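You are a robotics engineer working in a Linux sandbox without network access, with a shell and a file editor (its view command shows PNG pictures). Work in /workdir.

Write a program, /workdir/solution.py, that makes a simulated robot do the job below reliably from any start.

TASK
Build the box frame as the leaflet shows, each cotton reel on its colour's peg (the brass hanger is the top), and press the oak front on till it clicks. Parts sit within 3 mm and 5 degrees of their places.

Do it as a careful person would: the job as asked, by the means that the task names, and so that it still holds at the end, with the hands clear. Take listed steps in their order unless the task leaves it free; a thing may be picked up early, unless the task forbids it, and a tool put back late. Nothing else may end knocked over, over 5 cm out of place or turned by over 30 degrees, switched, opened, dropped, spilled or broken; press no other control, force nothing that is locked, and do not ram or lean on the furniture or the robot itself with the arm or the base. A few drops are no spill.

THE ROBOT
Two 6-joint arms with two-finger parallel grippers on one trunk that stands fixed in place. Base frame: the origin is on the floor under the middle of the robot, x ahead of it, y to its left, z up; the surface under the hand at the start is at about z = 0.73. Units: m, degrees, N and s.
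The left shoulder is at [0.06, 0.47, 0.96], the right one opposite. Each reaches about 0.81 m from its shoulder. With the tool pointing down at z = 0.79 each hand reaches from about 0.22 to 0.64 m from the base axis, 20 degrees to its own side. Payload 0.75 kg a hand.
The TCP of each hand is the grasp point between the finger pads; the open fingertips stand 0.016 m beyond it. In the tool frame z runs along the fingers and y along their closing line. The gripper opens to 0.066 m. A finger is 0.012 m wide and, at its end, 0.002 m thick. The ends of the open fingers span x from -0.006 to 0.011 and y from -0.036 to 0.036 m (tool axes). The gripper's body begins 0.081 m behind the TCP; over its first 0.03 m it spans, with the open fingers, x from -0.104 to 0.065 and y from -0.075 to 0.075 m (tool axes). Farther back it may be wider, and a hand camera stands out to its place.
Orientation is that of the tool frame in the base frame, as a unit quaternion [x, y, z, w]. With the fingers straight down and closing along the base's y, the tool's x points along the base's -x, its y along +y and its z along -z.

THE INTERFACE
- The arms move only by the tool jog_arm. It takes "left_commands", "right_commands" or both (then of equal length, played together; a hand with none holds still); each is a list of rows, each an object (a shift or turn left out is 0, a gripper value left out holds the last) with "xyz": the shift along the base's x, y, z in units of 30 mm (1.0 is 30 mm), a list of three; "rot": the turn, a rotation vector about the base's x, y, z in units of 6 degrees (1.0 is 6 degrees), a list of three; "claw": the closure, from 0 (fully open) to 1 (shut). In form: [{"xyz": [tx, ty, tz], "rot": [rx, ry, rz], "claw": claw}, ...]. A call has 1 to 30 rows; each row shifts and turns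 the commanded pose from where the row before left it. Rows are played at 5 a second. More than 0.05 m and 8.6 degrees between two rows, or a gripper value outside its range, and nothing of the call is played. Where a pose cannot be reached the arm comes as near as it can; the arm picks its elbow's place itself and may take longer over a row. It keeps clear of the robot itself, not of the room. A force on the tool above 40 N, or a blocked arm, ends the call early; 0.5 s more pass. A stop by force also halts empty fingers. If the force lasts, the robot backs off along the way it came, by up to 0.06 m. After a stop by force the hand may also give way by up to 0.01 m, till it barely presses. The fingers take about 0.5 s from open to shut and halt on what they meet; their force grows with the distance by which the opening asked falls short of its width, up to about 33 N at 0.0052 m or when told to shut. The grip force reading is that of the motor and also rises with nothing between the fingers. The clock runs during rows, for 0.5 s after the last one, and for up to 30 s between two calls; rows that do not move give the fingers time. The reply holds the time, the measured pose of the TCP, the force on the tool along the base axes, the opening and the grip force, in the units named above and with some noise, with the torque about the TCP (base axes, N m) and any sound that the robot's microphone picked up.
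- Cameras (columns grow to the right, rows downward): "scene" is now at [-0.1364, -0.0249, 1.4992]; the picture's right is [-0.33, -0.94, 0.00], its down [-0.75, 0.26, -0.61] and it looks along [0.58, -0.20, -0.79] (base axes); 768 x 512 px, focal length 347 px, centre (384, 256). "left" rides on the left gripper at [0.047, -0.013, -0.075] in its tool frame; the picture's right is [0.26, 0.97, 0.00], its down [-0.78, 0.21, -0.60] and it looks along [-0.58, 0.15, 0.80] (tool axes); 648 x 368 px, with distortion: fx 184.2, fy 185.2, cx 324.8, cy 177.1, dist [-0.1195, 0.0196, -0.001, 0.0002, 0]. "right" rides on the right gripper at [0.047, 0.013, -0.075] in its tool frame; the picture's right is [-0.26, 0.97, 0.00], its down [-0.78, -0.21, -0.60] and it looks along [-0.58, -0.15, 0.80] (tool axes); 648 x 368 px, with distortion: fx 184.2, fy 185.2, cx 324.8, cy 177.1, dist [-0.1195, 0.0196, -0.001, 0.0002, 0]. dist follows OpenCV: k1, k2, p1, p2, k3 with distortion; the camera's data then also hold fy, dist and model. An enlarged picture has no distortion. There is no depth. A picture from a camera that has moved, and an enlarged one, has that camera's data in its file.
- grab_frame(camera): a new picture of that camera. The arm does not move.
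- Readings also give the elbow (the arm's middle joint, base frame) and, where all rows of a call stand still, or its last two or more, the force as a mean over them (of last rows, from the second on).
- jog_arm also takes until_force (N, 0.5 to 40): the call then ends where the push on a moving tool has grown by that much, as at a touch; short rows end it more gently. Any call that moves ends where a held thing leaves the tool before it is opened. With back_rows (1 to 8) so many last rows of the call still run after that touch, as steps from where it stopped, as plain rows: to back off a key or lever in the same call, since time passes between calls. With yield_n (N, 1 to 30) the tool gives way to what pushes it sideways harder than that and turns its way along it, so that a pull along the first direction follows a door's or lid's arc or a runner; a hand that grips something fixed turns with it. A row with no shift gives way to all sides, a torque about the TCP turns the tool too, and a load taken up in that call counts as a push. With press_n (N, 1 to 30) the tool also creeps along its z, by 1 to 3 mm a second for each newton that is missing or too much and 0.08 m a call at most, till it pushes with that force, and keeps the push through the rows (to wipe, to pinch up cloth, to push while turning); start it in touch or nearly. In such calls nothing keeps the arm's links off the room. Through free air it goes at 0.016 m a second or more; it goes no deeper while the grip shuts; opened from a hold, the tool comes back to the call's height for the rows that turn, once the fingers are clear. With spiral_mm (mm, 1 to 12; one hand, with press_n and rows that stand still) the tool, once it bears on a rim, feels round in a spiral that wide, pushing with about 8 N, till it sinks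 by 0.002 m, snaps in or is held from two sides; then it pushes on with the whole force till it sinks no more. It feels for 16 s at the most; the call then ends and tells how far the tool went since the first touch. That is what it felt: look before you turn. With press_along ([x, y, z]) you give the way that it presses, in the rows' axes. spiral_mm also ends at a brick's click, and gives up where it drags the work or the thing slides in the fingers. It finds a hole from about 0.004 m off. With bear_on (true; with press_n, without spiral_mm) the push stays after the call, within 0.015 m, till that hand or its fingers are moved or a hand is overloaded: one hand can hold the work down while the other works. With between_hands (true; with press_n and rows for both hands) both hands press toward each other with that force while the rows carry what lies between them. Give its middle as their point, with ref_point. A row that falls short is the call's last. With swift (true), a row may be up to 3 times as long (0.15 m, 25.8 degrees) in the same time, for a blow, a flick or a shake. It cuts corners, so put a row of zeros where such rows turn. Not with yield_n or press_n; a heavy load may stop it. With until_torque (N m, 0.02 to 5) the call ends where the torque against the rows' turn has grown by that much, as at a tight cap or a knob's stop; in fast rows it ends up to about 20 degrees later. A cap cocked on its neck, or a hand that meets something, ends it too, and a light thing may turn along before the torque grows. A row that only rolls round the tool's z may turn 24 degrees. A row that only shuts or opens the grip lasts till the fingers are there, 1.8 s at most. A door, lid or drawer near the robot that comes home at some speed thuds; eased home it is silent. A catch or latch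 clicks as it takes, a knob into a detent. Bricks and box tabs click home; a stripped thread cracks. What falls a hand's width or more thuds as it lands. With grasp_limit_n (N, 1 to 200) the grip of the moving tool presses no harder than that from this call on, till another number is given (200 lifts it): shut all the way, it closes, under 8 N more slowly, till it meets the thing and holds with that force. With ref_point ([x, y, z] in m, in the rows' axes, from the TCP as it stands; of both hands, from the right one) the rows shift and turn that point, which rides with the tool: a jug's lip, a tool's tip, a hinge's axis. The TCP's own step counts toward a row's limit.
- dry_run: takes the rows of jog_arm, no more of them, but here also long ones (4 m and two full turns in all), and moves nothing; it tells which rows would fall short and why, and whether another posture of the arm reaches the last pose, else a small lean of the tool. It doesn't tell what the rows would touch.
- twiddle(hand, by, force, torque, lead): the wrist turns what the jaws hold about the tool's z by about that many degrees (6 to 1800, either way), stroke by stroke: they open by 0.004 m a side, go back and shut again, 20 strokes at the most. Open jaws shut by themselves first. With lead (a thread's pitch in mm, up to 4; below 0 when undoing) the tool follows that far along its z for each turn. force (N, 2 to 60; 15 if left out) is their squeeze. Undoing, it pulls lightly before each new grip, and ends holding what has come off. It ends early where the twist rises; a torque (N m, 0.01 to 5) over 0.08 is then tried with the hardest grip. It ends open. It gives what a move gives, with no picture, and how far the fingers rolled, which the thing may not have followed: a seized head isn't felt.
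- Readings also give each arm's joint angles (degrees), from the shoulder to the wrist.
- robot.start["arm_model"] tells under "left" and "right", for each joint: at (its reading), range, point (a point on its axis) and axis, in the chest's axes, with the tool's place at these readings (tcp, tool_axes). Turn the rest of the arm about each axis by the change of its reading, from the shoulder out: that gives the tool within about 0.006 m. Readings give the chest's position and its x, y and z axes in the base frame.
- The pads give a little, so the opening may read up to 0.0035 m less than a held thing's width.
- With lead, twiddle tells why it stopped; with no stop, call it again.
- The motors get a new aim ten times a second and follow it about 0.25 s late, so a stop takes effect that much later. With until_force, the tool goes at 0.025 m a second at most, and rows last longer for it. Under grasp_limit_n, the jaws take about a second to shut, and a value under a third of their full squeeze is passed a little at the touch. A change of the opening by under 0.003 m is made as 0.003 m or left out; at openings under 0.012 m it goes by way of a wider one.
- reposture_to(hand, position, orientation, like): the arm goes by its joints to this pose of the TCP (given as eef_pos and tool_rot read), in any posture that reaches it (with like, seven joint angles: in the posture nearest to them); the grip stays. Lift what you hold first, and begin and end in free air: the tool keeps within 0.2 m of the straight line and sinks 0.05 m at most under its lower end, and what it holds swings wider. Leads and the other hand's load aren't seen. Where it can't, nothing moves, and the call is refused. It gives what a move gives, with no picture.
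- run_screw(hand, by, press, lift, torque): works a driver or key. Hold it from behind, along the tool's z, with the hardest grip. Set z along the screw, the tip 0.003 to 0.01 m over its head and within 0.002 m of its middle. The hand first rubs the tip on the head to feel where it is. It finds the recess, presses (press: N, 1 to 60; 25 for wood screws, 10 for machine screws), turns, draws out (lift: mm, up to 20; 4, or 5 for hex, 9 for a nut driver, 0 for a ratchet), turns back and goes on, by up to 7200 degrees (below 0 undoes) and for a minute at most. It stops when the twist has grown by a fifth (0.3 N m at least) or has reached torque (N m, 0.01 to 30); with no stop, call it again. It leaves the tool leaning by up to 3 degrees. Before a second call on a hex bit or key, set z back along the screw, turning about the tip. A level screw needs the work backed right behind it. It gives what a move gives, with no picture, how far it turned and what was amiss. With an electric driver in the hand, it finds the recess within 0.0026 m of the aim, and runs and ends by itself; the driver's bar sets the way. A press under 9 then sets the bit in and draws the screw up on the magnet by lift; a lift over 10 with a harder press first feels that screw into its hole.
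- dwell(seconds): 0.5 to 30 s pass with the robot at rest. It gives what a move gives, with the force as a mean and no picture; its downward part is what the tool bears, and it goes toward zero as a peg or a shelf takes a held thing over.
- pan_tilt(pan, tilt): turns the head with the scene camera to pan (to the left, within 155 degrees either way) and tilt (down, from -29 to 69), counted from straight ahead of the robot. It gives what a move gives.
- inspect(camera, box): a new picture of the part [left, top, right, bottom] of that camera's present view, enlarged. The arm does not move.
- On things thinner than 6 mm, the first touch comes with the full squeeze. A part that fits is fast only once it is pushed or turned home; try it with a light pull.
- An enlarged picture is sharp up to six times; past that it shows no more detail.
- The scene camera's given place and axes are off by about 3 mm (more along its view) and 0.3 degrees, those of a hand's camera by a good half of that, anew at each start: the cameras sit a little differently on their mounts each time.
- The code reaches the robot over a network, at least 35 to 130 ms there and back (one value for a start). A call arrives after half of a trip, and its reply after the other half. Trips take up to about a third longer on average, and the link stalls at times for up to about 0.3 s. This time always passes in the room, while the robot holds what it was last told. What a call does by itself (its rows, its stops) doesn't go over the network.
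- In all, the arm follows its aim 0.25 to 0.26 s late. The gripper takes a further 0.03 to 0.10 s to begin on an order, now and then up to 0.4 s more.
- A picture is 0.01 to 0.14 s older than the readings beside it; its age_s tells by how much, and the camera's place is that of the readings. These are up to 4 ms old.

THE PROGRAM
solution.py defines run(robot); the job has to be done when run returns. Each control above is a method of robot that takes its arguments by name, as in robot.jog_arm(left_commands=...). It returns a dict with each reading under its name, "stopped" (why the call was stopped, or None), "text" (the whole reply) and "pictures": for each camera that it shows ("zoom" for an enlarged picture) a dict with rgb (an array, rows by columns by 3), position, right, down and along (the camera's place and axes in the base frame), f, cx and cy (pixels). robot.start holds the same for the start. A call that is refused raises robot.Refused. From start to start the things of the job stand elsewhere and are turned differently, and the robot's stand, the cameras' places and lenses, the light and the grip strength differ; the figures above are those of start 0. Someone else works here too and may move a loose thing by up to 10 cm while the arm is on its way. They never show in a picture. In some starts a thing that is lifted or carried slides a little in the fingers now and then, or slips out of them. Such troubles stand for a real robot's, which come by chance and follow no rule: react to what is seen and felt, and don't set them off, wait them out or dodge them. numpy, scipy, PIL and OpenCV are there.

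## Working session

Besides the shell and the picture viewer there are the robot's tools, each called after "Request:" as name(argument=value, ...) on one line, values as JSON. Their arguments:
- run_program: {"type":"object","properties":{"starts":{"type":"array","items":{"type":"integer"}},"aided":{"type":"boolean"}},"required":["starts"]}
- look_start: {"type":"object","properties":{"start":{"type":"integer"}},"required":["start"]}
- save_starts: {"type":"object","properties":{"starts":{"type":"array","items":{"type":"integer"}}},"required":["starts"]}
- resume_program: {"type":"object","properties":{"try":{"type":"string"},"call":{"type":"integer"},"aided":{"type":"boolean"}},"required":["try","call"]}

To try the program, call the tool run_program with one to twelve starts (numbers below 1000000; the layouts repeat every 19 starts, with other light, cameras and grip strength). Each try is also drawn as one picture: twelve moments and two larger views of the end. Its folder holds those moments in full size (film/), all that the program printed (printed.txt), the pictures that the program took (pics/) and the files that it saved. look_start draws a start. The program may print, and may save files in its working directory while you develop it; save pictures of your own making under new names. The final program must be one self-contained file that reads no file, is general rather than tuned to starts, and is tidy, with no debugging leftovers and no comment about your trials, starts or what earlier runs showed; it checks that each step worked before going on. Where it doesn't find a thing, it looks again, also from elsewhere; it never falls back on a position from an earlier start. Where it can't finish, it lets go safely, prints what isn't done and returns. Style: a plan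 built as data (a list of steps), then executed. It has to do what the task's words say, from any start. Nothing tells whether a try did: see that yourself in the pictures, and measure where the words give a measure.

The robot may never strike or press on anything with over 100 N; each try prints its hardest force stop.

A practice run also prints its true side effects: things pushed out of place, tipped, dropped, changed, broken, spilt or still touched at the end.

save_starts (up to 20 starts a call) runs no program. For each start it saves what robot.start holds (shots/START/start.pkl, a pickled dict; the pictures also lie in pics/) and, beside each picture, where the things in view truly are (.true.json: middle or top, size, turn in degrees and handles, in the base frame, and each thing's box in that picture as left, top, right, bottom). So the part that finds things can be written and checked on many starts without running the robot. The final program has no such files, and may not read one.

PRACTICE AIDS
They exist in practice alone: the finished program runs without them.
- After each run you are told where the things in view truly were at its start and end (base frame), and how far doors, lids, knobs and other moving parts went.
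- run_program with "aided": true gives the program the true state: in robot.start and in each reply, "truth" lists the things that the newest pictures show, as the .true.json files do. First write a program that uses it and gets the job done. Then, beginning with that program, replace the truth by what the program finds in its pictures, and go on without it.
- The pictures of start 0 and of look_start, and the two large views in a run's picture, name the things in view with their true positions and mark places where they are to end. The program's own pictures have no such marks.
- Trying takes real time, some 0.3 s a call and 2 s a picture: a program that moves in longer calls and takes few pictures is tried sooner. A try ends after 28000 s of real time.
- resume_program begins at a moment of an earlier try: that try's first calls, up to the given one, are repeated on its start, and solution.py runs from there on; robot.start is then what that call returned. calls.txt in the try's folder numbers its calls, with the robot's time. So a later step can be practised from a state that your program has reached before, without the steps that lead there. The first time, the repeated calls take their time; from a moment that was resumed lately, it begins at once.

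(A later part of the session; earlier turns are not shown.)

Request:
run_program(starts=[5,38])

```text
start 5: the program crashed; ended at 633 s after 329 calls; force stops 0; side effects: none; picture: runs/021_start5/film.png
truly, at the start (base frame, m): box frame back middle [0.435, -0.069, 0.749], turned -87.0 degrees; long lining strip middle [0.443, 0.125, 0.757], turned 15.0 degrees; long lining strip middle [0.434, 0.16, 0.757], turned 15.0 degrees; short lining strip middle [0.424, 0.195, 0.757], turned 15.0 degrees; short lining strip middle [0.415, 0.23, 0.757], turned 15.0 degrees; long divider middle [0.406, 0.265, 0.752], turned 15.0 degrees; long divider middle [0.397, 0.299, 0.752], turned 15.0 degrees; short divider middle [0.387, 0.334, 0.752], turned 15.0 degrees; short divider middle [0.378, 0.369, 0.752], turned 15.0 degrees; red cotton reel middle [0.304, -0.527, 0.744], turned -116.0 degrees; orange cotton reel middle [0.322, -0.39, 0.744], turned -97.0 degrees; yellow cotton reel middle [0.263, -0.313, 0.744], turned -82.0 degrees; green cotton reel middle [0.239, -0.472, 0.744], turned -102.0 degrees; blue cotton reel middle [0.249, -0.228, 0.744], turned -122.0 degrees; purple cotton reel middle [0.322, -0.272, 0.744], turned -89.0 degrees; pink cotton reel middle [0.255, -0.358, 0.744], turned 1.0 degrees
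truly, at the end (base frame, m): box frame back middle [0.435, -0.069, 0.749], turned -87.0 degrees; long lining strip middle [0.504, -0.065, 0.761], turned -87.0 degrees; long lining strip middle [0.336, -0.075, 0.761], turned 94.0 degrees; short lining strip middle [0.415, 0.028, 0.761], turned -177.0 degrees; short lining strip middle [0.427, -0.168, 0.761], turned -177.0 degrees; long divider middle [0.404, 0.267, 0.752], turned 15.0 degrees; long divider middle [0.395, 0.301, 0.752], turned 15.0 degrees; short divider middle [0.386, 0.336, 0.752], turned 15.0 degrees; short divider middle [0.377, 0.371, 0.752], turned 15.0 degrees; red cotton reel middle [0.472, -0.002, 0.764], turned 67.0 degrees; orange cotton reel middle [0.475, -0.066, 0.764], turned 84.0 degrees; yellow cotton reel middle [0.479, -0.131, 0.764], turned -124.0 degrees; green cotton reel middle [0.416, -0.005, 0.764], turned 132.0 degrees; blue cotton reel middle [0.42, -0.07, 0.764], turned -135.0 degrees; purple cotton reel middle [0.424, -0.135, 0.764], turned -130.0 degrees; pink cotton reel middle [0.362, -0.008, 0.764], turned -108.0 degrees
calls 329 real 470 cpu 56
Traceback (most recent call last):
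  File "solution.py", line 1438, in run
    try: main(REC)
         ~~~~^^^^^
  File "solution.py", line 1476, in main
    dump_state(w,f'state/{len(REC.calls)}.pkl'); w.fit(t,step)
                                                 ~~~~~^^^^^^^^
  File "solution.py", line 1371, in fit
    self.pick(thing, first)
    ~~~~~~~~~^^^^^^^^^^^^^^
  File "solution.py", line 1303, in pick
    self.approach(arm, thing, hold.grasp, lambda T, d: shift(z=d) @ T)
    ~~~~~~~~~~~~~^^^^^^^^^^^^^^^^^^^^^^^^^^^^^^^^^^^^^^^^^^^^^^^^^^^^^
  File "solution.py", line 1274, in approach
    raise Lost(thing)
<run_path>.Lost: the upper long divider is not where it was

start 38: the program crashed; ended at 420 s after 231 calls; force stops 0; side effects: rf long is still touched; picture: runs/021_start38/film.png
truly, at the start (base frame, m): box frame back middle [0.356, -0.127, 0.749], turned -94.0 degrees; long lining strip middle [0.426, 0.07, 0.757], turned -3.0 degrees; long lining strip middle [0.429, 0.106, 0.757], turned -3.0 degrees; short lining strip middle [0.431, 0.142, 0.757], turned -3.0 degrees; short lining strip middle [0.433, 0.178, 0.757], turned -3.0 degrees; long divider middle [0.435, 0.214, 0.752], turned -3.0 degrees; long divider middle [0.437, 0.25, 0.752], turned -3.0 degrees; short divider middle [0.439, 0.285, 0.752], turned -3.0 degrees; short divider middle [0.442, 0.321, 0.752], turned -3.0 degrees; red cotton reel middle [0.352, -0.586, 0.744], turned -100.0 degrees; orange cotton reel middle [0.302, -0.423, 0.744], turned -105.0 degrees; yellow cotton reel middle [0.254, -0.362, 0.744], turned -87.0 degrees; green cotton reel middle [0.307, -0.526, 0.744], turned -154.0 degrees; blue cotton reel middle [0.25, -0.314, 0.744], turned -90.0 degrees; purple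 cotton reel middle [0.307, -0.288, 0.744], turned -14.0 degrees; pink cotton reel middle [0.229, -0.415, 0.744], turned -89.0 degrees
truly, at the end (base frame, m): box frame back middle [0.356, -0.126, 0.749], turned -94.0 degrees; long lining strip middle [0.425, -0.13, 0.775], turned -94.0 degrees; long lining strip middle [0.428, 0.106, 0.757], turned -4.0 degrees; short lining strip middle [0.431, 0.142, 0.757], turned -4.0 degrees; short lining strip middle [0.433, 0.178, 0.757], turned -4.0 degrees; long divider middle [0.435, 0.214, 0.752], turned -4.0 degrees; long divider middle [0.437, 0.25, 0.752], turned -4.0 degrees; short divider middle [0.439, 0.286, 0.752], turned -4.0 degrees; short divider middle [0.442, 0.322, 0.752], turned -4.0 degrees; red cotton reel middle [0.401, -0.064, 0.764], turned -148.0 degrees; orange cotton reel middle [0.396, -0.129, 0.764], turned -71.0 degrees; yellow cotton reel middle [0.392, -0.194, 0.764], turned -47.0 degrees; green cotton reel middle [0.346, -0.06, 0.764], turned -100.0 degrees; blue cotton reel middle [0.342, -0.125, 0.764], turned -61.0 degrees; purple cotton reel middle [0.338, -0.19, 0.764], turned 17.0 degrees; pink cotton reel middle [0.291, -0.057, 0.764], turned -33.0 degrees
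calls 230 real 328 cpu 46
Traceback (most recent call last):
  File "solution.py", line 1438, in run
    try: main(REC)
         ~~~~^^^^^
  File "solution.py", line 1476, in main
    dump_state(w,f'state/{len(REC.calls)}.pkl'); w.fit(t,step)
                                                 ~~~~~^^^^^^^^
  File "solution.py", line 1374, in fit
    self.place(thing, seats[last.choice], step.entry)
    ~~~~~~~~~~^^^^^^^^^^^^^^^^^^^^^^^^^^^^^^^^^^^^^^^
  File "solution.py", line 1354, in place
    arm.settle(goal(entry + 4 * MM))
    ~~~~~~~~~~^^^^^^^^^^^^^^^^^^^^^^
  File "solution.py", line 1447, in g
    r=f(self,*a,**k)
  File "solution.py", line 857, in settle
    self.follow([start, *np.linspace(start, end, 4)], 0.014)
    ~~~~~~~~~~~^^^^^^^^^^^^^^^^^^^^^^^^^^^^^^^^^^^^^^^^^^^^^
  File "solution.py", line 832, in follow
    self.advance(moves, opening)
    ~~~~~~~~~~~~^^^^^^^^^^^^^^^^
  File "solution.py", line 821, in advance
    self.send(aims[1:] + aims[-1:], opening)
    ~~~~~~~~~^^^^^^^^^^^^^^^^^^^^^^^^^^^^^^^
  File "solution.py", line 806, in send
    reply = self.robot.jog_arm(**{self.side + "_commands": rows}, **options)
  File "solution.py", line 1412, in f
    r=getattr(s.r,name)(**kw); s.calls.append((name,kw,{**r,'pictures':{k:{a:b for a,b in p.items() if a!='rgb'} for k,p in r['pictures'].items()}}))
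Refused: row 1 steps farther than a row can; nothing moved
```

```bash
cd /workdir; for s in 5 38; do grep -E "PLAN|LOWER|>" runs/021_start$s/log.txt | cut -c1-200; done
```

```text
[23] PLAN red reel right c0.1 tip[ 0.  0. -3.] lean16 cam-165 | None | right c0.2 tip[ 0.  0. -3.] lean16 cam-165
[42]   LOWER 0.6 [ 0.   0.5  0.6 -0.3 -0.1  0. ] [-4.5, -4.1, 8.4]
[44] PLAN orange reel right c1.8 tip[ 0.  0. -3.] lean-0 cam180 | None | right c0.4 tip[ 0.  0. -3.] lean-0 cam180
[68]   LOWER 0.6 [ 0.3  0.5  0.6  0.1 -0.3 -0.1] [-1.8, -2.9, 10.1]
[70] PLAN yellow reel right c0.1 tip[ 0.  0. -3.] lean8 cam-150 | None | right c0.0 tip[ 0.  0. -3.] lean8 cam-150
[90]   LOWER 1.2 [ 1.2 -0.5  1.2 -0.3 -0.1  0. ] [-5.3, -4.6, 13.7]
[92] PLAN green reel right c0.2 tip[ 0.  0. -3.] lean16 cam150 | None | right c0.0 tip[ 0.  0. -3.] lean16 cam150
[114]   LOWER 0.6 [ 0.9  0.5  0.6  0.1 -0.3 -0.2] [-0.5, 3.4, 18.5]
[116] PLAN blue reel right c0.0 tip[ 0.  0. -3.] lean8 cam-165 | None | right c0.0 tip[ 0.  0. -3.] lean8 cam-165
[135]   LOWER 0.8 [-0.2  0.1  0.8  0.  -0.1  0.4] [-5.4, -6.8, 12.8]
[137] PLAN purple reel right c2.2 tip[ 0.  0. -3.] lean-16 cam135 | None | right c0.0 tip[ 0.  0. -3.] lean-16 cam135
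[154]   LOWER 0.5 [ 0.2  0.7  0.5 -0.   0.2  0.3] [4.9, 6.6, 9.8]
[156] PLAN pink reel right c0.1 tip[ 0.  0. -3.] lean16 cam-150 | None | right c0.0 tip[ 0.  0. -3.] lean16 cam-150
[174]   LOWER 0.7 [ 0.6  0.2  0.7 -0.1 -0.4 -0.1] [0.7, -2.2, 16.2]
[176] PLAN black reel right c0.8 tip[ 0.  0. -3.] lean-0 cam180 | None | right c0.0 tip[ 0.  0. -3.] lean-0 cam180
[194]   LOWER 0.5 [ 0.4 -0.3  0.5  0.2  0.  -0.2] [-0.9, -0.7, 10.3]
[196] PLAN white reel right c1.3 tip[ 0.  0. -3.] lean-0 cam180 | None | right c0.0 tip[ 0.  0. -3.] lean-0 cam180
[217]   LOWER 0.7 [ 0.2 -0.2  0.7 -0.1 -0.1  0.1] [0.7, 1.4, 9.5]
[219] PLAN top lining left c0.2 tip[-75.   0.   3.] lean20 cam-0 | None | left c0.8 tip[-75.   0.   3.] lean20 cam-0
[241]   LOWER -0.3 [-0.7  0.4 -0.3 -0.1  0.1  0. ] [-5.3, 4.0, 6.8]
[243] PLAN bottom lining left c0.0 tip[15.  0.  3.] lean-10 cam-0 | None | left c0.2 tip[15.  0.  3.] lean-10 cam-0
[261]   LOWER -0.7 [ 0.2  0.6 -0.7 -0.1  0.2  0.1] [-0.4, 2.8, 6.3]
[263] PLAN left lining left c0.0 tip[0. 0. 3.] lean-0 cam180 | None | left c0.0 tip[0. 0. 3.] lean-0 cam180
[285]   LOWER 0.2 [ 0.6 -0.3  0.2  0.   0.1 -0. ] [-2.3, 1.5, 7.4]
[287] PLAN right lining left c0.1 tip[45.  0.  3.] lean30 cam180 | (array([360.,   0., 930.]), 100) | right c0.0 tip[-15.   0.   3.] lean20 cam-0
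[324]   LOWER -0.7 [ 0.9  0.2 -0.7 -0.1 -0.2 -0. ] [5.0, 1.6, 7.6]
[326] PLAN upper long divider left c0.2 tip[15.  0.  4.] lean30 cam180 | None | left c0.2 tip[15.  0.  4.] lean30 cam180
[23] PLAN red reel right c0.1 tip[ 0.  0. -3.] lean-8 cam-75 | None | right c0.0 tip[ 0.  0. -3.] lean-8 cam-75
[45]   LOWER 0.9 [-0.  -0.   0.9  0.1 -0.   0. ] [-3.5, -6.5, 12.5]
[47] PLAN orange reel right c0.3 tip[ 0.  0. -3.] lean8 cam180 | None | right c0.0 tip[ 0.  0. -3.] lean8 cam180
[67]   LOWER 0.5 [-0.  -0.2  0.5  0.2 -0.4 -0.2] [-1.3, -3.1, 15.4]
[69] PLAN yellow reel right c0.2 tip[ 0.  0. -3.] lean16 cam180 | None | right c0.0 tip[ 0.  0. -3.] lean16 cam180
[88]   LOWER -0.1 [-0.1 -0.1 -0.1 -0.1 -0.1 -0.1] [0.0, -0.9, 9.5]
[90] PLAN green reel right c1.3 tip[ 0.  0. -3.] lean8 cam180 | None | right c0.0 tip[ 0.  0. -3.] lean8 cam180
[107]   LOWER 0.7 [-0.4  0.2  0.7  0.1 -0.1 -0.2] [-0.7, -2.0, 10.8]
[109] PLAN blue reel right c0.1 tip[ 0.  0. -3.] lean16 cam-150 | None | right c0.0 tip[ 0.  0. -3.] lean16 cam-150
[128]   LOWER 0.5 [ 0.1 -0.   0.5  0.2  0.2 -0.6] [0.6, 0.1, 9.2]
[130] PLAN purple reel right c0.0 tip[ 0.  0. -3.] lean8 cam180 | None | right c0.0 tip[ 0.  0. -3.] lean8 cam180
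[149]   LOWER 0.0 [-0.2 -0.   0.  -0.2 -0.1 -0. ] [1.1, -0.6, 11.0]
[151] PLAN pink reel right c0.3 tip[ 0.  0. -3.] lean16 cam180 | None | right c0.0 tip[ 0.  0. -3.] lean16 cam180
[168]   LOWER 0.6 [-0.2  0.1  0.6 -0.   0.3 -0.3] [2.0, 2.1, 9.4]
[170] PLAN black reel right c0.1 tip[ 0.  0. -3.] lean8 cam180 | None | right c0.0 tip[ 0.  0. -3.] lean8 cam180
[187]   LOWER 0.4 [ 0.4  0.1  0.4 -0.1 -0.2 -0. ] [-0.2, -2.0, 15.5]
[189] PLAN white reel right c0.1 tip[ 0.  0. -3.] lean16 cam135 | None | right c0.0 tip[ 0.  0. -3.] lean16 cam135
[208]   LOWER 0.1 [ 0.   0.2  0.1 -0.  -0.1 -0.2] [0.0, -2.0, 19.9]
[210] PLAN top lining left c0.4 tip[-90.   0.   3.] lean20 cam-0 | None | left c0.4 tip[-90.   0.   3.] lean20 cam-0
```

```bash
cd /workdir; wc -l dev/*.py; cat dev/a_geom.py dev/b_solids.py dev/c_shapes.py
```

```text
  141 dev/a_geom.py
  126 dev/b_solids.py
    4 dev/build.py
  101 dev/c_shapes.py
  176 dev/d_vision.py
   83 dev/e_finder.py
   77 dev/f_belief.py
  156 dev/g_robot.py
   59 dev/h_kinds.py
  142 dev/i_bench.py
  139 dev/j_planner.py
  174 dev/k_worker.py
   25 dev/m_plan.py
   13 dev/mont.py
   87 dev/par.py
   42 dev/sim.py
   71 dev/tools.py
   43 dev/x_base.py
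   32 dev/x_base2.py
   68 dev/x_dev.py
   43 dev/x_front.py
   14 dev/x_joint.py
   11 dev/x_main.py
    3 dev/x_survey.py
 1830 total
import itertools
from collections import namedtuple
from functools import lru_cache

import cv2
import numpy as np
from scipy.linalg import block_diag
from scipy.ndimage import gaussian_filter1d, maximum_filter1d
from scipy.spatial import ConvexHull
from scipy.spatial.transform import Rotation

MM, DEG = 0.001, np.pi / 180
TABLE = 0.73
UP = np.array([0.0, 0.0, 1.0])


class Trouble(Exception):
    """A step did not go as planned."""


class Lost(Trouble):
    """A thing is not where it was believed to be."""

    def __init__(self, thing):
        super().__init__(f"the {thing.name} is not where it was")
        self.thing = thing


# ---------------------------------------------------------------- poses (4 x 4 matrices)

def pose(shift=(0, 0, 0), turn=(0, 0, 0)):
    """The pose with this shift and this rotation vector."""
    T = np.eye(4)
    T[:3, :3] = cv2.Rodrigues(np.array(turn, float))[0]
    T[:3, 3] = shift
    return T


def shift(x=0.0, y=0.0, z=0.0):
    return pose((x, y, z))


def turn(x=0.0, y=0.0, z=0.0):
    return pose(turn=(x, y, z))


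def inv(T):
    out = np.eye(4)
    out[:3, :3] = T[:3, :3].T
    out[:3, 3] = -T[:3, 3] @ T[:3, :3]
    return out


def apply(T, points):
    return np.asarray(points) @ T[:3, :3].T + T[:3, 3]


def norm(v):
    return np.linalg.norm(v, axis=-1)


def unit(v):
    return v / np.maximum(norm(v), 1e-12)[..., None]


def nudged(T, step):
    """T shifted by step[:3] and turned about its own origin by step[3:], both in the outer frame."""
    out = pose(turn=step[3:]) @ T
    out[:3, 3] = T[:3, 3] + step[:3]
    return out


def step_between(A, B):
    """The step with nudged(A, step) == B."""
    return np.r_[B[:3, 3] - A[:3, 3], Rotation.from_matrix(B[:3, :3] @ A[:3, :3].T).as_rotvec()]


def yaw_of(T):
    return np.arctan2(T[1, 0], T[0, 0])


def level(T, z):
    """T set upright at the height z."""
    return pose((T[0, 3], T[1, 3], z), (0, 0, yaw_of(T)))


# ---------------------------------------------------------------- the arms' kinematics

UPPER_ARM, FOREARM, HAND, ELBOW_BEND = 0.3061, 0.3002, 0.2001, 11.16 * DEG
SHOULDER = {"left": np.array([0.06, 0.47, 0.96]), "right": np.array([0.06, -0.47, 0.96])}
JOINT_SIGN = {"left": np.array([-1, 1, 1, -1, 1, -1]), "right": np.ones(6)}
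JOINT_LOW = np.array([-175, -104, 2, -175, -105, -175]) * DEG
JOINT_HIGH = np.array([175, 70, 178, 175, 126, 175]) * DEG


def joint_frames(side, q):
    """The frames of the six links, each at its joint, and of the tool."""
    waist = pose(SHOULDER[side], (0, 0, q[0]))
    upper = waist @ turn(y=q[1] + ELBOW_BEND)
    fore = upper @ pose((0, 0, UPPER_ARM), (0, q[2] - ELBOW_BEND, 0))
    roll = fore @ pose((0, 0, FOREARM), (0, 0, q[3]))
    wrist = roll @ turn(y=q[4])
    hand = wrist @ turn(z=q[5])
    return [waist, upper, fore, roll, wrist, hand, hand @ shift(z=HAND)]


def forward(side, q):
    return joint_frames(side, q)[-1]


def jacobian(side, q):
    frames = joint_frames(side, q)
    axes = np.array([F[:3, k] for F, k in zip(frames, (2, 1, 1, 2, 1, 2))])
    levers = frames[-1][:3, 3] - np.array([F[:3, 3] for F in frames[:6]])
    return np.hstack([np.cross(axes, levers), axes]).T


def inverse(side, T, near=None):
    """Joint angles (elbow up) for a tool pose, or None beyond the reach; the limits are not checked."""
    x, y, z = T[:3, 3] - HAND * T[:3, 2] - SHOULDER[side]
    bend = (x * x + y * y + z * z - UPPER_ARM ** 2 - FOREARM ** 2) / (2 * UPPER_ARM * FOREARM)
    if abs(bend) > 1:
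        return None
    bend = np.arccos(bend)
    lean = np.arctan2(np.hypot(x, y), z) - np.arctan2(FOREARM * np.sin(bend), UPPER_ARM + FOREARM * np.cos(bend))
    waist = np.arctan2(y, x)
    W = (turn(z=waist) @ turn(y=lean + bend))[:3, :3].T @ T[:3, :3]
    q = np.array([waist, lean - ELBOW_BEND, bend + ELBOW_BEND, np.arctan2(W[1, 2], W[0, 2]),
                  np.arccos(np.clip(W[2, 2], -1, 1)), np.arctan2(W[2, 1], -W[2, 0])])
    if near is not None:
        q += np.round((near - q) / (2 * np.pi)) * 2 * np.pi
    return q


def read_joints(side, reading):
    """The joint angles that agree best with the coarse angles and the fine position in a reading."""
    q = np.delete(reading[side + "_joint angles"], 2) * DEG * JOINT_SIGN[side]
    T = pose(reading[side + "_eef_pos"], Rotation.from_quat(reading[side + "_tool_rot"]).as_rotvec())
    weight = np.repeat([1 / (0.04 * MM), 1 / (0.06 * DEG), 1 / (0.05 * DEG)], [3, 3, 6])
    slopes = np.vstack([jacobian(side, q), np.eye(6)]) * weight[:, None]
    return q + np.linalg.lstsq(slopes, np.r_[step_between(forward(side, q), T), np.zeros(6)] * weight, rcond=None)[0]


# ---------------------------------------------------------------- bodies made of convex solids

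COLOURS = {
    "table": (150, 142, 130), "wall": (88, 102, 108), "paper": (255, 250, 240), "robot": (52, 50, 48),
    "board": (120, 89, 57), "beech": (208, 158, 102), "felt": (176, 166, 142), "brass": (140, 106, 32),
    "paint": (230, 226, 212), "walnut": (100, 64, 44), "birch": (205, 168, 102), "oak": (185, 136, 70),
    "rack": (125, 105, 73), "hole": (55, 40, 25), "red": (178, 55, 46), "orange": (240, 133, 48),
    "yellow": (248, 212, 56), "green": (72, 139, 61), "blue": (68, 98, 187), "purple": (132, 76, 165),
    "pink": (246, 154, 182), "black": (58, 55, 52), "white": (245, 240, 232),
}
REEL_COLOURS = [("red", "orange", "yellow"), ("green", "blue", "purple"), ("pink", "black", "white")]


class Solid:
    """The convex hull of some points, in one material."""

    def __init__(self, points, material):
        self.points, self.material = np.array(points, float), material
        hull = ConvexHull(self.points)
        _, first, face = np.unique(np.round(hull.equations * [1e3, 1e3, 1e3, 1e4] + 0.123), axis=0,
                                   return_index=True, return_inverse=True)
        face = face.ravel()
        self.planes = hull.equations[first]
        self.edges = np.array([(*np.delete(corners, k), face[i], face[j]) for i, corners in enumerate(hull.simplices)
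                               for k, j in enumerate(hull.neighbors[i]) if i < j and face[i] != face[j]])
        self.low, self.high = self.points.min(0), self.points.max(0)


class Body:
    """A rigid thing, with points along its edges to match against pictures."""

    def __init__(self, parts, spacing=3 * MM):
        self.parts, self.solids = parts, [Solid(*part) for part in parts]
        self.corners = np.vstack([s.points for s in self.solids])
        self.low, self.high = self.corners.min(0), self.corners.max(0)
        ends, shares, normals, lengths, first = [], [], [], [], 0
        for s in self.solids:
            for a, b, f, g in s.edges:
                length = norm(s.points[a] - s.points[b])
                count = max(1, round(length / spacing))
                shares += list((np.arange(count) + 0.5) / count)
                ends += [(first + a, first + b)] * count
                normals += [s.planes[[f, g], :3]] * count
                lengths += [length / count] * count
            first += len(s.points)
        self.ends, self.shares = np.array(ends), np.array(shares)[:, None]
        self.normals, self.lengths = np.array(normals), np.array(lengths)
        a, b = self.corners[self.ends.T]
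        self.points, self.tangents = a + self.shares * (b - a), unit(b - a)
        self.probes = np.vstack([self.corners, self.points])

    def gap(self, points, far):
        """How near the points come to the body (below 0: inside it); far if they keep at least that far off."""
        points = points[((points > self.low - far) & (points < self.high + far)).all(1)]
        if not len(points):
            return far
        return min(far, *((points @ s.planes[:, :3].T + s.planes[:, 3]).max(1).min() for s in self.solids))


def clearance(points, scene, far=0.03):
    """The least gap between some points and a list of (body, pose)."""
    low, high, least = points.min(0), points.max(0), far
    for body, T in scene:
        middle, half = apply(T, (body.low + body.high) / 2), np.abs(T[:3, :3]) @ (body.high - body.low) / 2 + far
        if (middle - half < high).all() and (middle + half > low).all():
            least = min(least, body.gap((points - T[:3, 3]) @ T[:3, :3], far))
    return least


def meets_box(origin, slope, low, high):
    a, b = (low - origin) * slope, (high - origin) * slope
    return np.maximum(np.minimum(a, b).max(1), 0) <= np.maximum(a, b).min(1)


def cast(eye, rays, scene):
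    """Follow rays into a list of (body, pose) on the table: distance, expected log colour, index (-1: table)."""
    depth = np.where(rays[:, 2] < -1e-6, (TABLE - 0.02 - eye[2]) / np.minimum(rays[:, 2], -1e-6), 1e3)
    colour = np.tile(np.log(COLOURS["table"]), (len(rays), 1))
    owner = np.full(len(rays), -1)
    for index, (body, T) in enumerate(scene):
        origin, ways = apply(inv(T), eye), rays @ T[:3, :3]
        slope = 1 / np.where(np.abs(ways) < 1e-12, 1e-12, ways)
        near = np.flatnonzero(meets_box(origin, slope, body.low, body.high))
        slope = slope[near]
        for solid in body.solids if len(near) else ():
            ids = near[meets_box(origin, slope, solid.low, solid.high)]
            if not len(ids):
                continue
            rate = ways[ids] @ solid.planes[:, :3].T
            t = -(solid.planes[:, :3] @ origin + solid.planes[:, 3]) / np.where(rate == 0, 1e-12, rate)
            entries = np.where(rate < 0, t, -np.inf)
            entry = entries.max(1)
            hit = (entry > 0) & (entry < np.where(rate >= 0, t, np.inf).min(1)) & (entry < depth[ids])
            upward = solid.planes[entries[hit].argmax(1), :3] @ T[2, :3]
            ids = ids[hit]
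            depth[ids], owner[ids] = entry[hit], index
            colour[ids] = np.log(COLOURS[solid.material]) + 0.42 * (upward[:, None] - 1)
    return depth, colour, owner


def block(x0, x1, y0, y1, z0, z1):
    return list(itertools.product((x0, x1), (y0, y1), (z0, z1)))


def slabs(*layers):
    """The corners of centred rectangles, each given as (half x, half y, z)."""
    return [(i * x, j * y, z) for x, y, z in layers for i in (-1, 1) for j in (-1, 1)]


def lathe(rings, x=0.0, y=0.0, count=24):
    """The corners of circles about one upright axis, each given as (radius, z)."""
    grow = 1 + (np.pi / count) ** 2 / 3
    return [(x + grow * r * np.cos(a), y + grow * r * np.sin(a), z)
            for r, z in rings for a in np.arange(count) * 2 * np.pi / count]


def moulding(half_x, half_y, profile):
    """The four mitred sides of a rectangular frame; the profile is (outward from the half sizes, z)."""
    return ([[(i * (half_x + d), j * (half_y + d), z) for d, z in profile for j in (-1, 1)] for i in (-1, 1)]
            + [[(i * (half_x + d), j * (half_y + d), z) for d, z in profile for i in (-1, 1)] for j in (-1, 1)])


def millimetres(parts):
    return [(np.array(points, float) * MM, material) for points, material in parts]


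# ---------------------------------------------------------------- the kit, its rack, the room and the hands (mm)

def back_shape():
    """The origin is under the middle of the board; x runs along it and y toward the hanger."""
    rim = moulding(100, 85, [(3.55, 8), (3.55, 16.2), (5.05, 17.2), (7.5, 17.2), (7.8, 16.6), (7.8, 8)])
    pegs = [lathe([(2.95, 18), (2.95, 33.8), (1.7, 36)], x, y, 16) for x in (-65, 0, 65) for y in (-55, 0, 55)]
    return millimetres([(slabs((122, 107, 0), (122, 107, 8)), "board"),
                        (slabs((94.5, 79.5, 8), (94.5, 79.5, 17), (93.5, 78.5, 18)), "felt"),
                        (lathe([(14, 0), (14, 1.2)], 0, 122.7, 16) + block(-22.3, 22.3, 106, 107, 0, 1.2), "brass")]
                       + [(points, "beech") for points in rim + pegs])


def strip_shape(material, thickness, middles, ends):
    """A strip along x about its centre, from the right halves of its middle pieces and its right end pieces."""
    outlines = [half + [(-x, z) for x, z in half] for half in middles]
    outlines += [[(side * x, z) for x, z in piece] for piece in ends for side in (-1, 1)]
    return millimetres([([(x, side * thickness / 2, z) for x, z in outline for side in (-1, 1)], material)
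                        for outline in outlines])


def lining_shape(end, notch):
    return strip_shape("paint", 8, [[(end, 7), (end, -20.6), (end - 1.5, -21)],
                                    [(notch - 2.8, 7), (notch - 2.8, 17.3), (notch - 4.2, 21)]],
                       [[(notch + 2.8, 7), (notch + 2.8, 17.3), (notch + 4.2, 21), (end, 21), (end, 7)]])


def long_divider_shape():
    return strip_shape("walnut", 5, [[(94.25, -0.2), (94.25, -13.2), (92.45, -16)],
                                     [(29.5, -0.2), (29.5, 13), (28.15, 16)]],
                       [[(35.5, -0.2), (35.5, 13), (36.85, 16), (94.25, 16), (94.25, -0.2)],
                        [(94.25, 16), (103, 16), (103, 3.4), (94.25, 3.4)]])


def short_divider_shape():
    return strip_shape("birch", 5, [[(79.25, 0.2), (79.25, 16)], [(24.5, 0.2), (24.5, -13), (23.15, -16)]],
                       [[(30.5, 0.2), (30.5, -13), (31.85, -16), (77.45, -16), (79.25, -13), (79.25, 0.2)],
                        [(79.25, 16), (88, 16), (88, 3.4), (79.25, 3.4)]])


def reel_shape(colour):
    return millimetres([(lathe([(13, -13.9), (13, -10)]), "beech"), (lathe([(13, 10), (13, 13.9)]), "beech"),
                        (lathe([(12.15, -10), (12.15, 10)]), colour),
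                        (lathe([(11.05, -13.95), (11.05, 13.95)]), colour),
                        (lathe([(3.75, -14), (3.75, 14)], count=12), "hole")])


def front_shape():
    walls = moulding(122, 107, [(0, 0), (0, 46.5), (-12, 46.5), (-12, 0)])
    rim = moulding(122, 107, [(0, 46.5), (0, 54), (-21.5, 54), (-24, 51.5), (-24, 46.5)])
    return millimetres([(points, "oak") for points in walls + rim])


RACK_SLOTS = (np.arange(8) - 3.5) * 36


def rack_shape():
    gaps = np.repeat([4.7, 3.2], 4)
    teeth = [block(x - 5.5, x + 5.5, a, b, 6, 15.5) for x in (-55, 55)
             for a, b in zip([-142, *(RACK_SLOTS + gaps)], [*(RACK_SLOTS - gaps), 140.5])]
    return millimetres([(points, "rack") for points in [block(-65, 65, -142, 140.5, 0, 6)] + teeth])


def leaflet_shape():
    """The sheet, then its title and figures. The origin is the middle of its foot; it leans back toward +x."""
    figures = [block(-0.5, 0, y - 32, y + 32, z - 28, z + 28) for y in (-135, 0, 135) for z in (45, 212)]
    parts = [(block(0, 3, -210, 210, 0, 300), "paper"), (block(-0.5, 0, -190, 195, 268, 288), "table")]
    return moved(millimetres(parts + [(points, "rack") for points in figures]), turn(y=30 * DEG))


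def moved(parts, T):
    return [(apply(T, points), material) for points, material in parts]


def finger_shape(width):
    """In the tool's frame, at this opening."""
    tip = [(x, y, 15.9) for x in (-2.06, 7.82) for y in (0, 1.76)]
    root = [(-21.8, 5.4, -40), (24, 5.4, -40), (-21.8, 26, -40), (19, 26, -40)]
    return millimetres([([(x, side * (width / MM / 2 + y), z) for x, y, z in tip + root], "robot") for side in (-1, 1)])


@lru_cache(None)
def hand_body(opening):
    """The hand at an opening in whole mm, with its two cameras."""
    knuckle = [(x, y, z) for x, z in ((21, -33), (31, -48), (27, -66), (-20, -33), (-27, -66)) for y in (5, 30)]
    knuckles = [[(x, side * (opening / 2 + y), z) for x, y, z in knuckle] for side in (-1, 1)]
    blocks = [block(-30, 32, -78, 78, -115, -66), block(30, 65, -32, 32, -115, -78),
              block(-104, -30, -26, 26, -145, -82), block(-45, 45, -45, 45, -230, -115)]
    return Body(finger_shape(opening * MM) + millimetres([(points, "robot") for points in knuckles + blocks]), 8 * MM)


def blocks_body(material, *sizes, spacing=10 * MM):
    return Body(millimetres([(block(*size), material) for size in sizes]), spacing)


LINK = blocks_body("robot", (-35, 35, -40, 40, -25, 310), spacing=30 * MM)
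TABLE_TOP = blocks_body("table", (-500, 2000, -2000, 2000, 600, 730), spacing=9)
TRUNK = blocks_body("robot", (-400, 167, -600, 600, 700, 835), (-40, 135, -560, -380, 835, 1000),
                    (-40, 135, 380, 560, 835, 1000), spacing=9)
WALL = blocks_body("wall", (-300, 1000, -300, 0, 0, 900))
```

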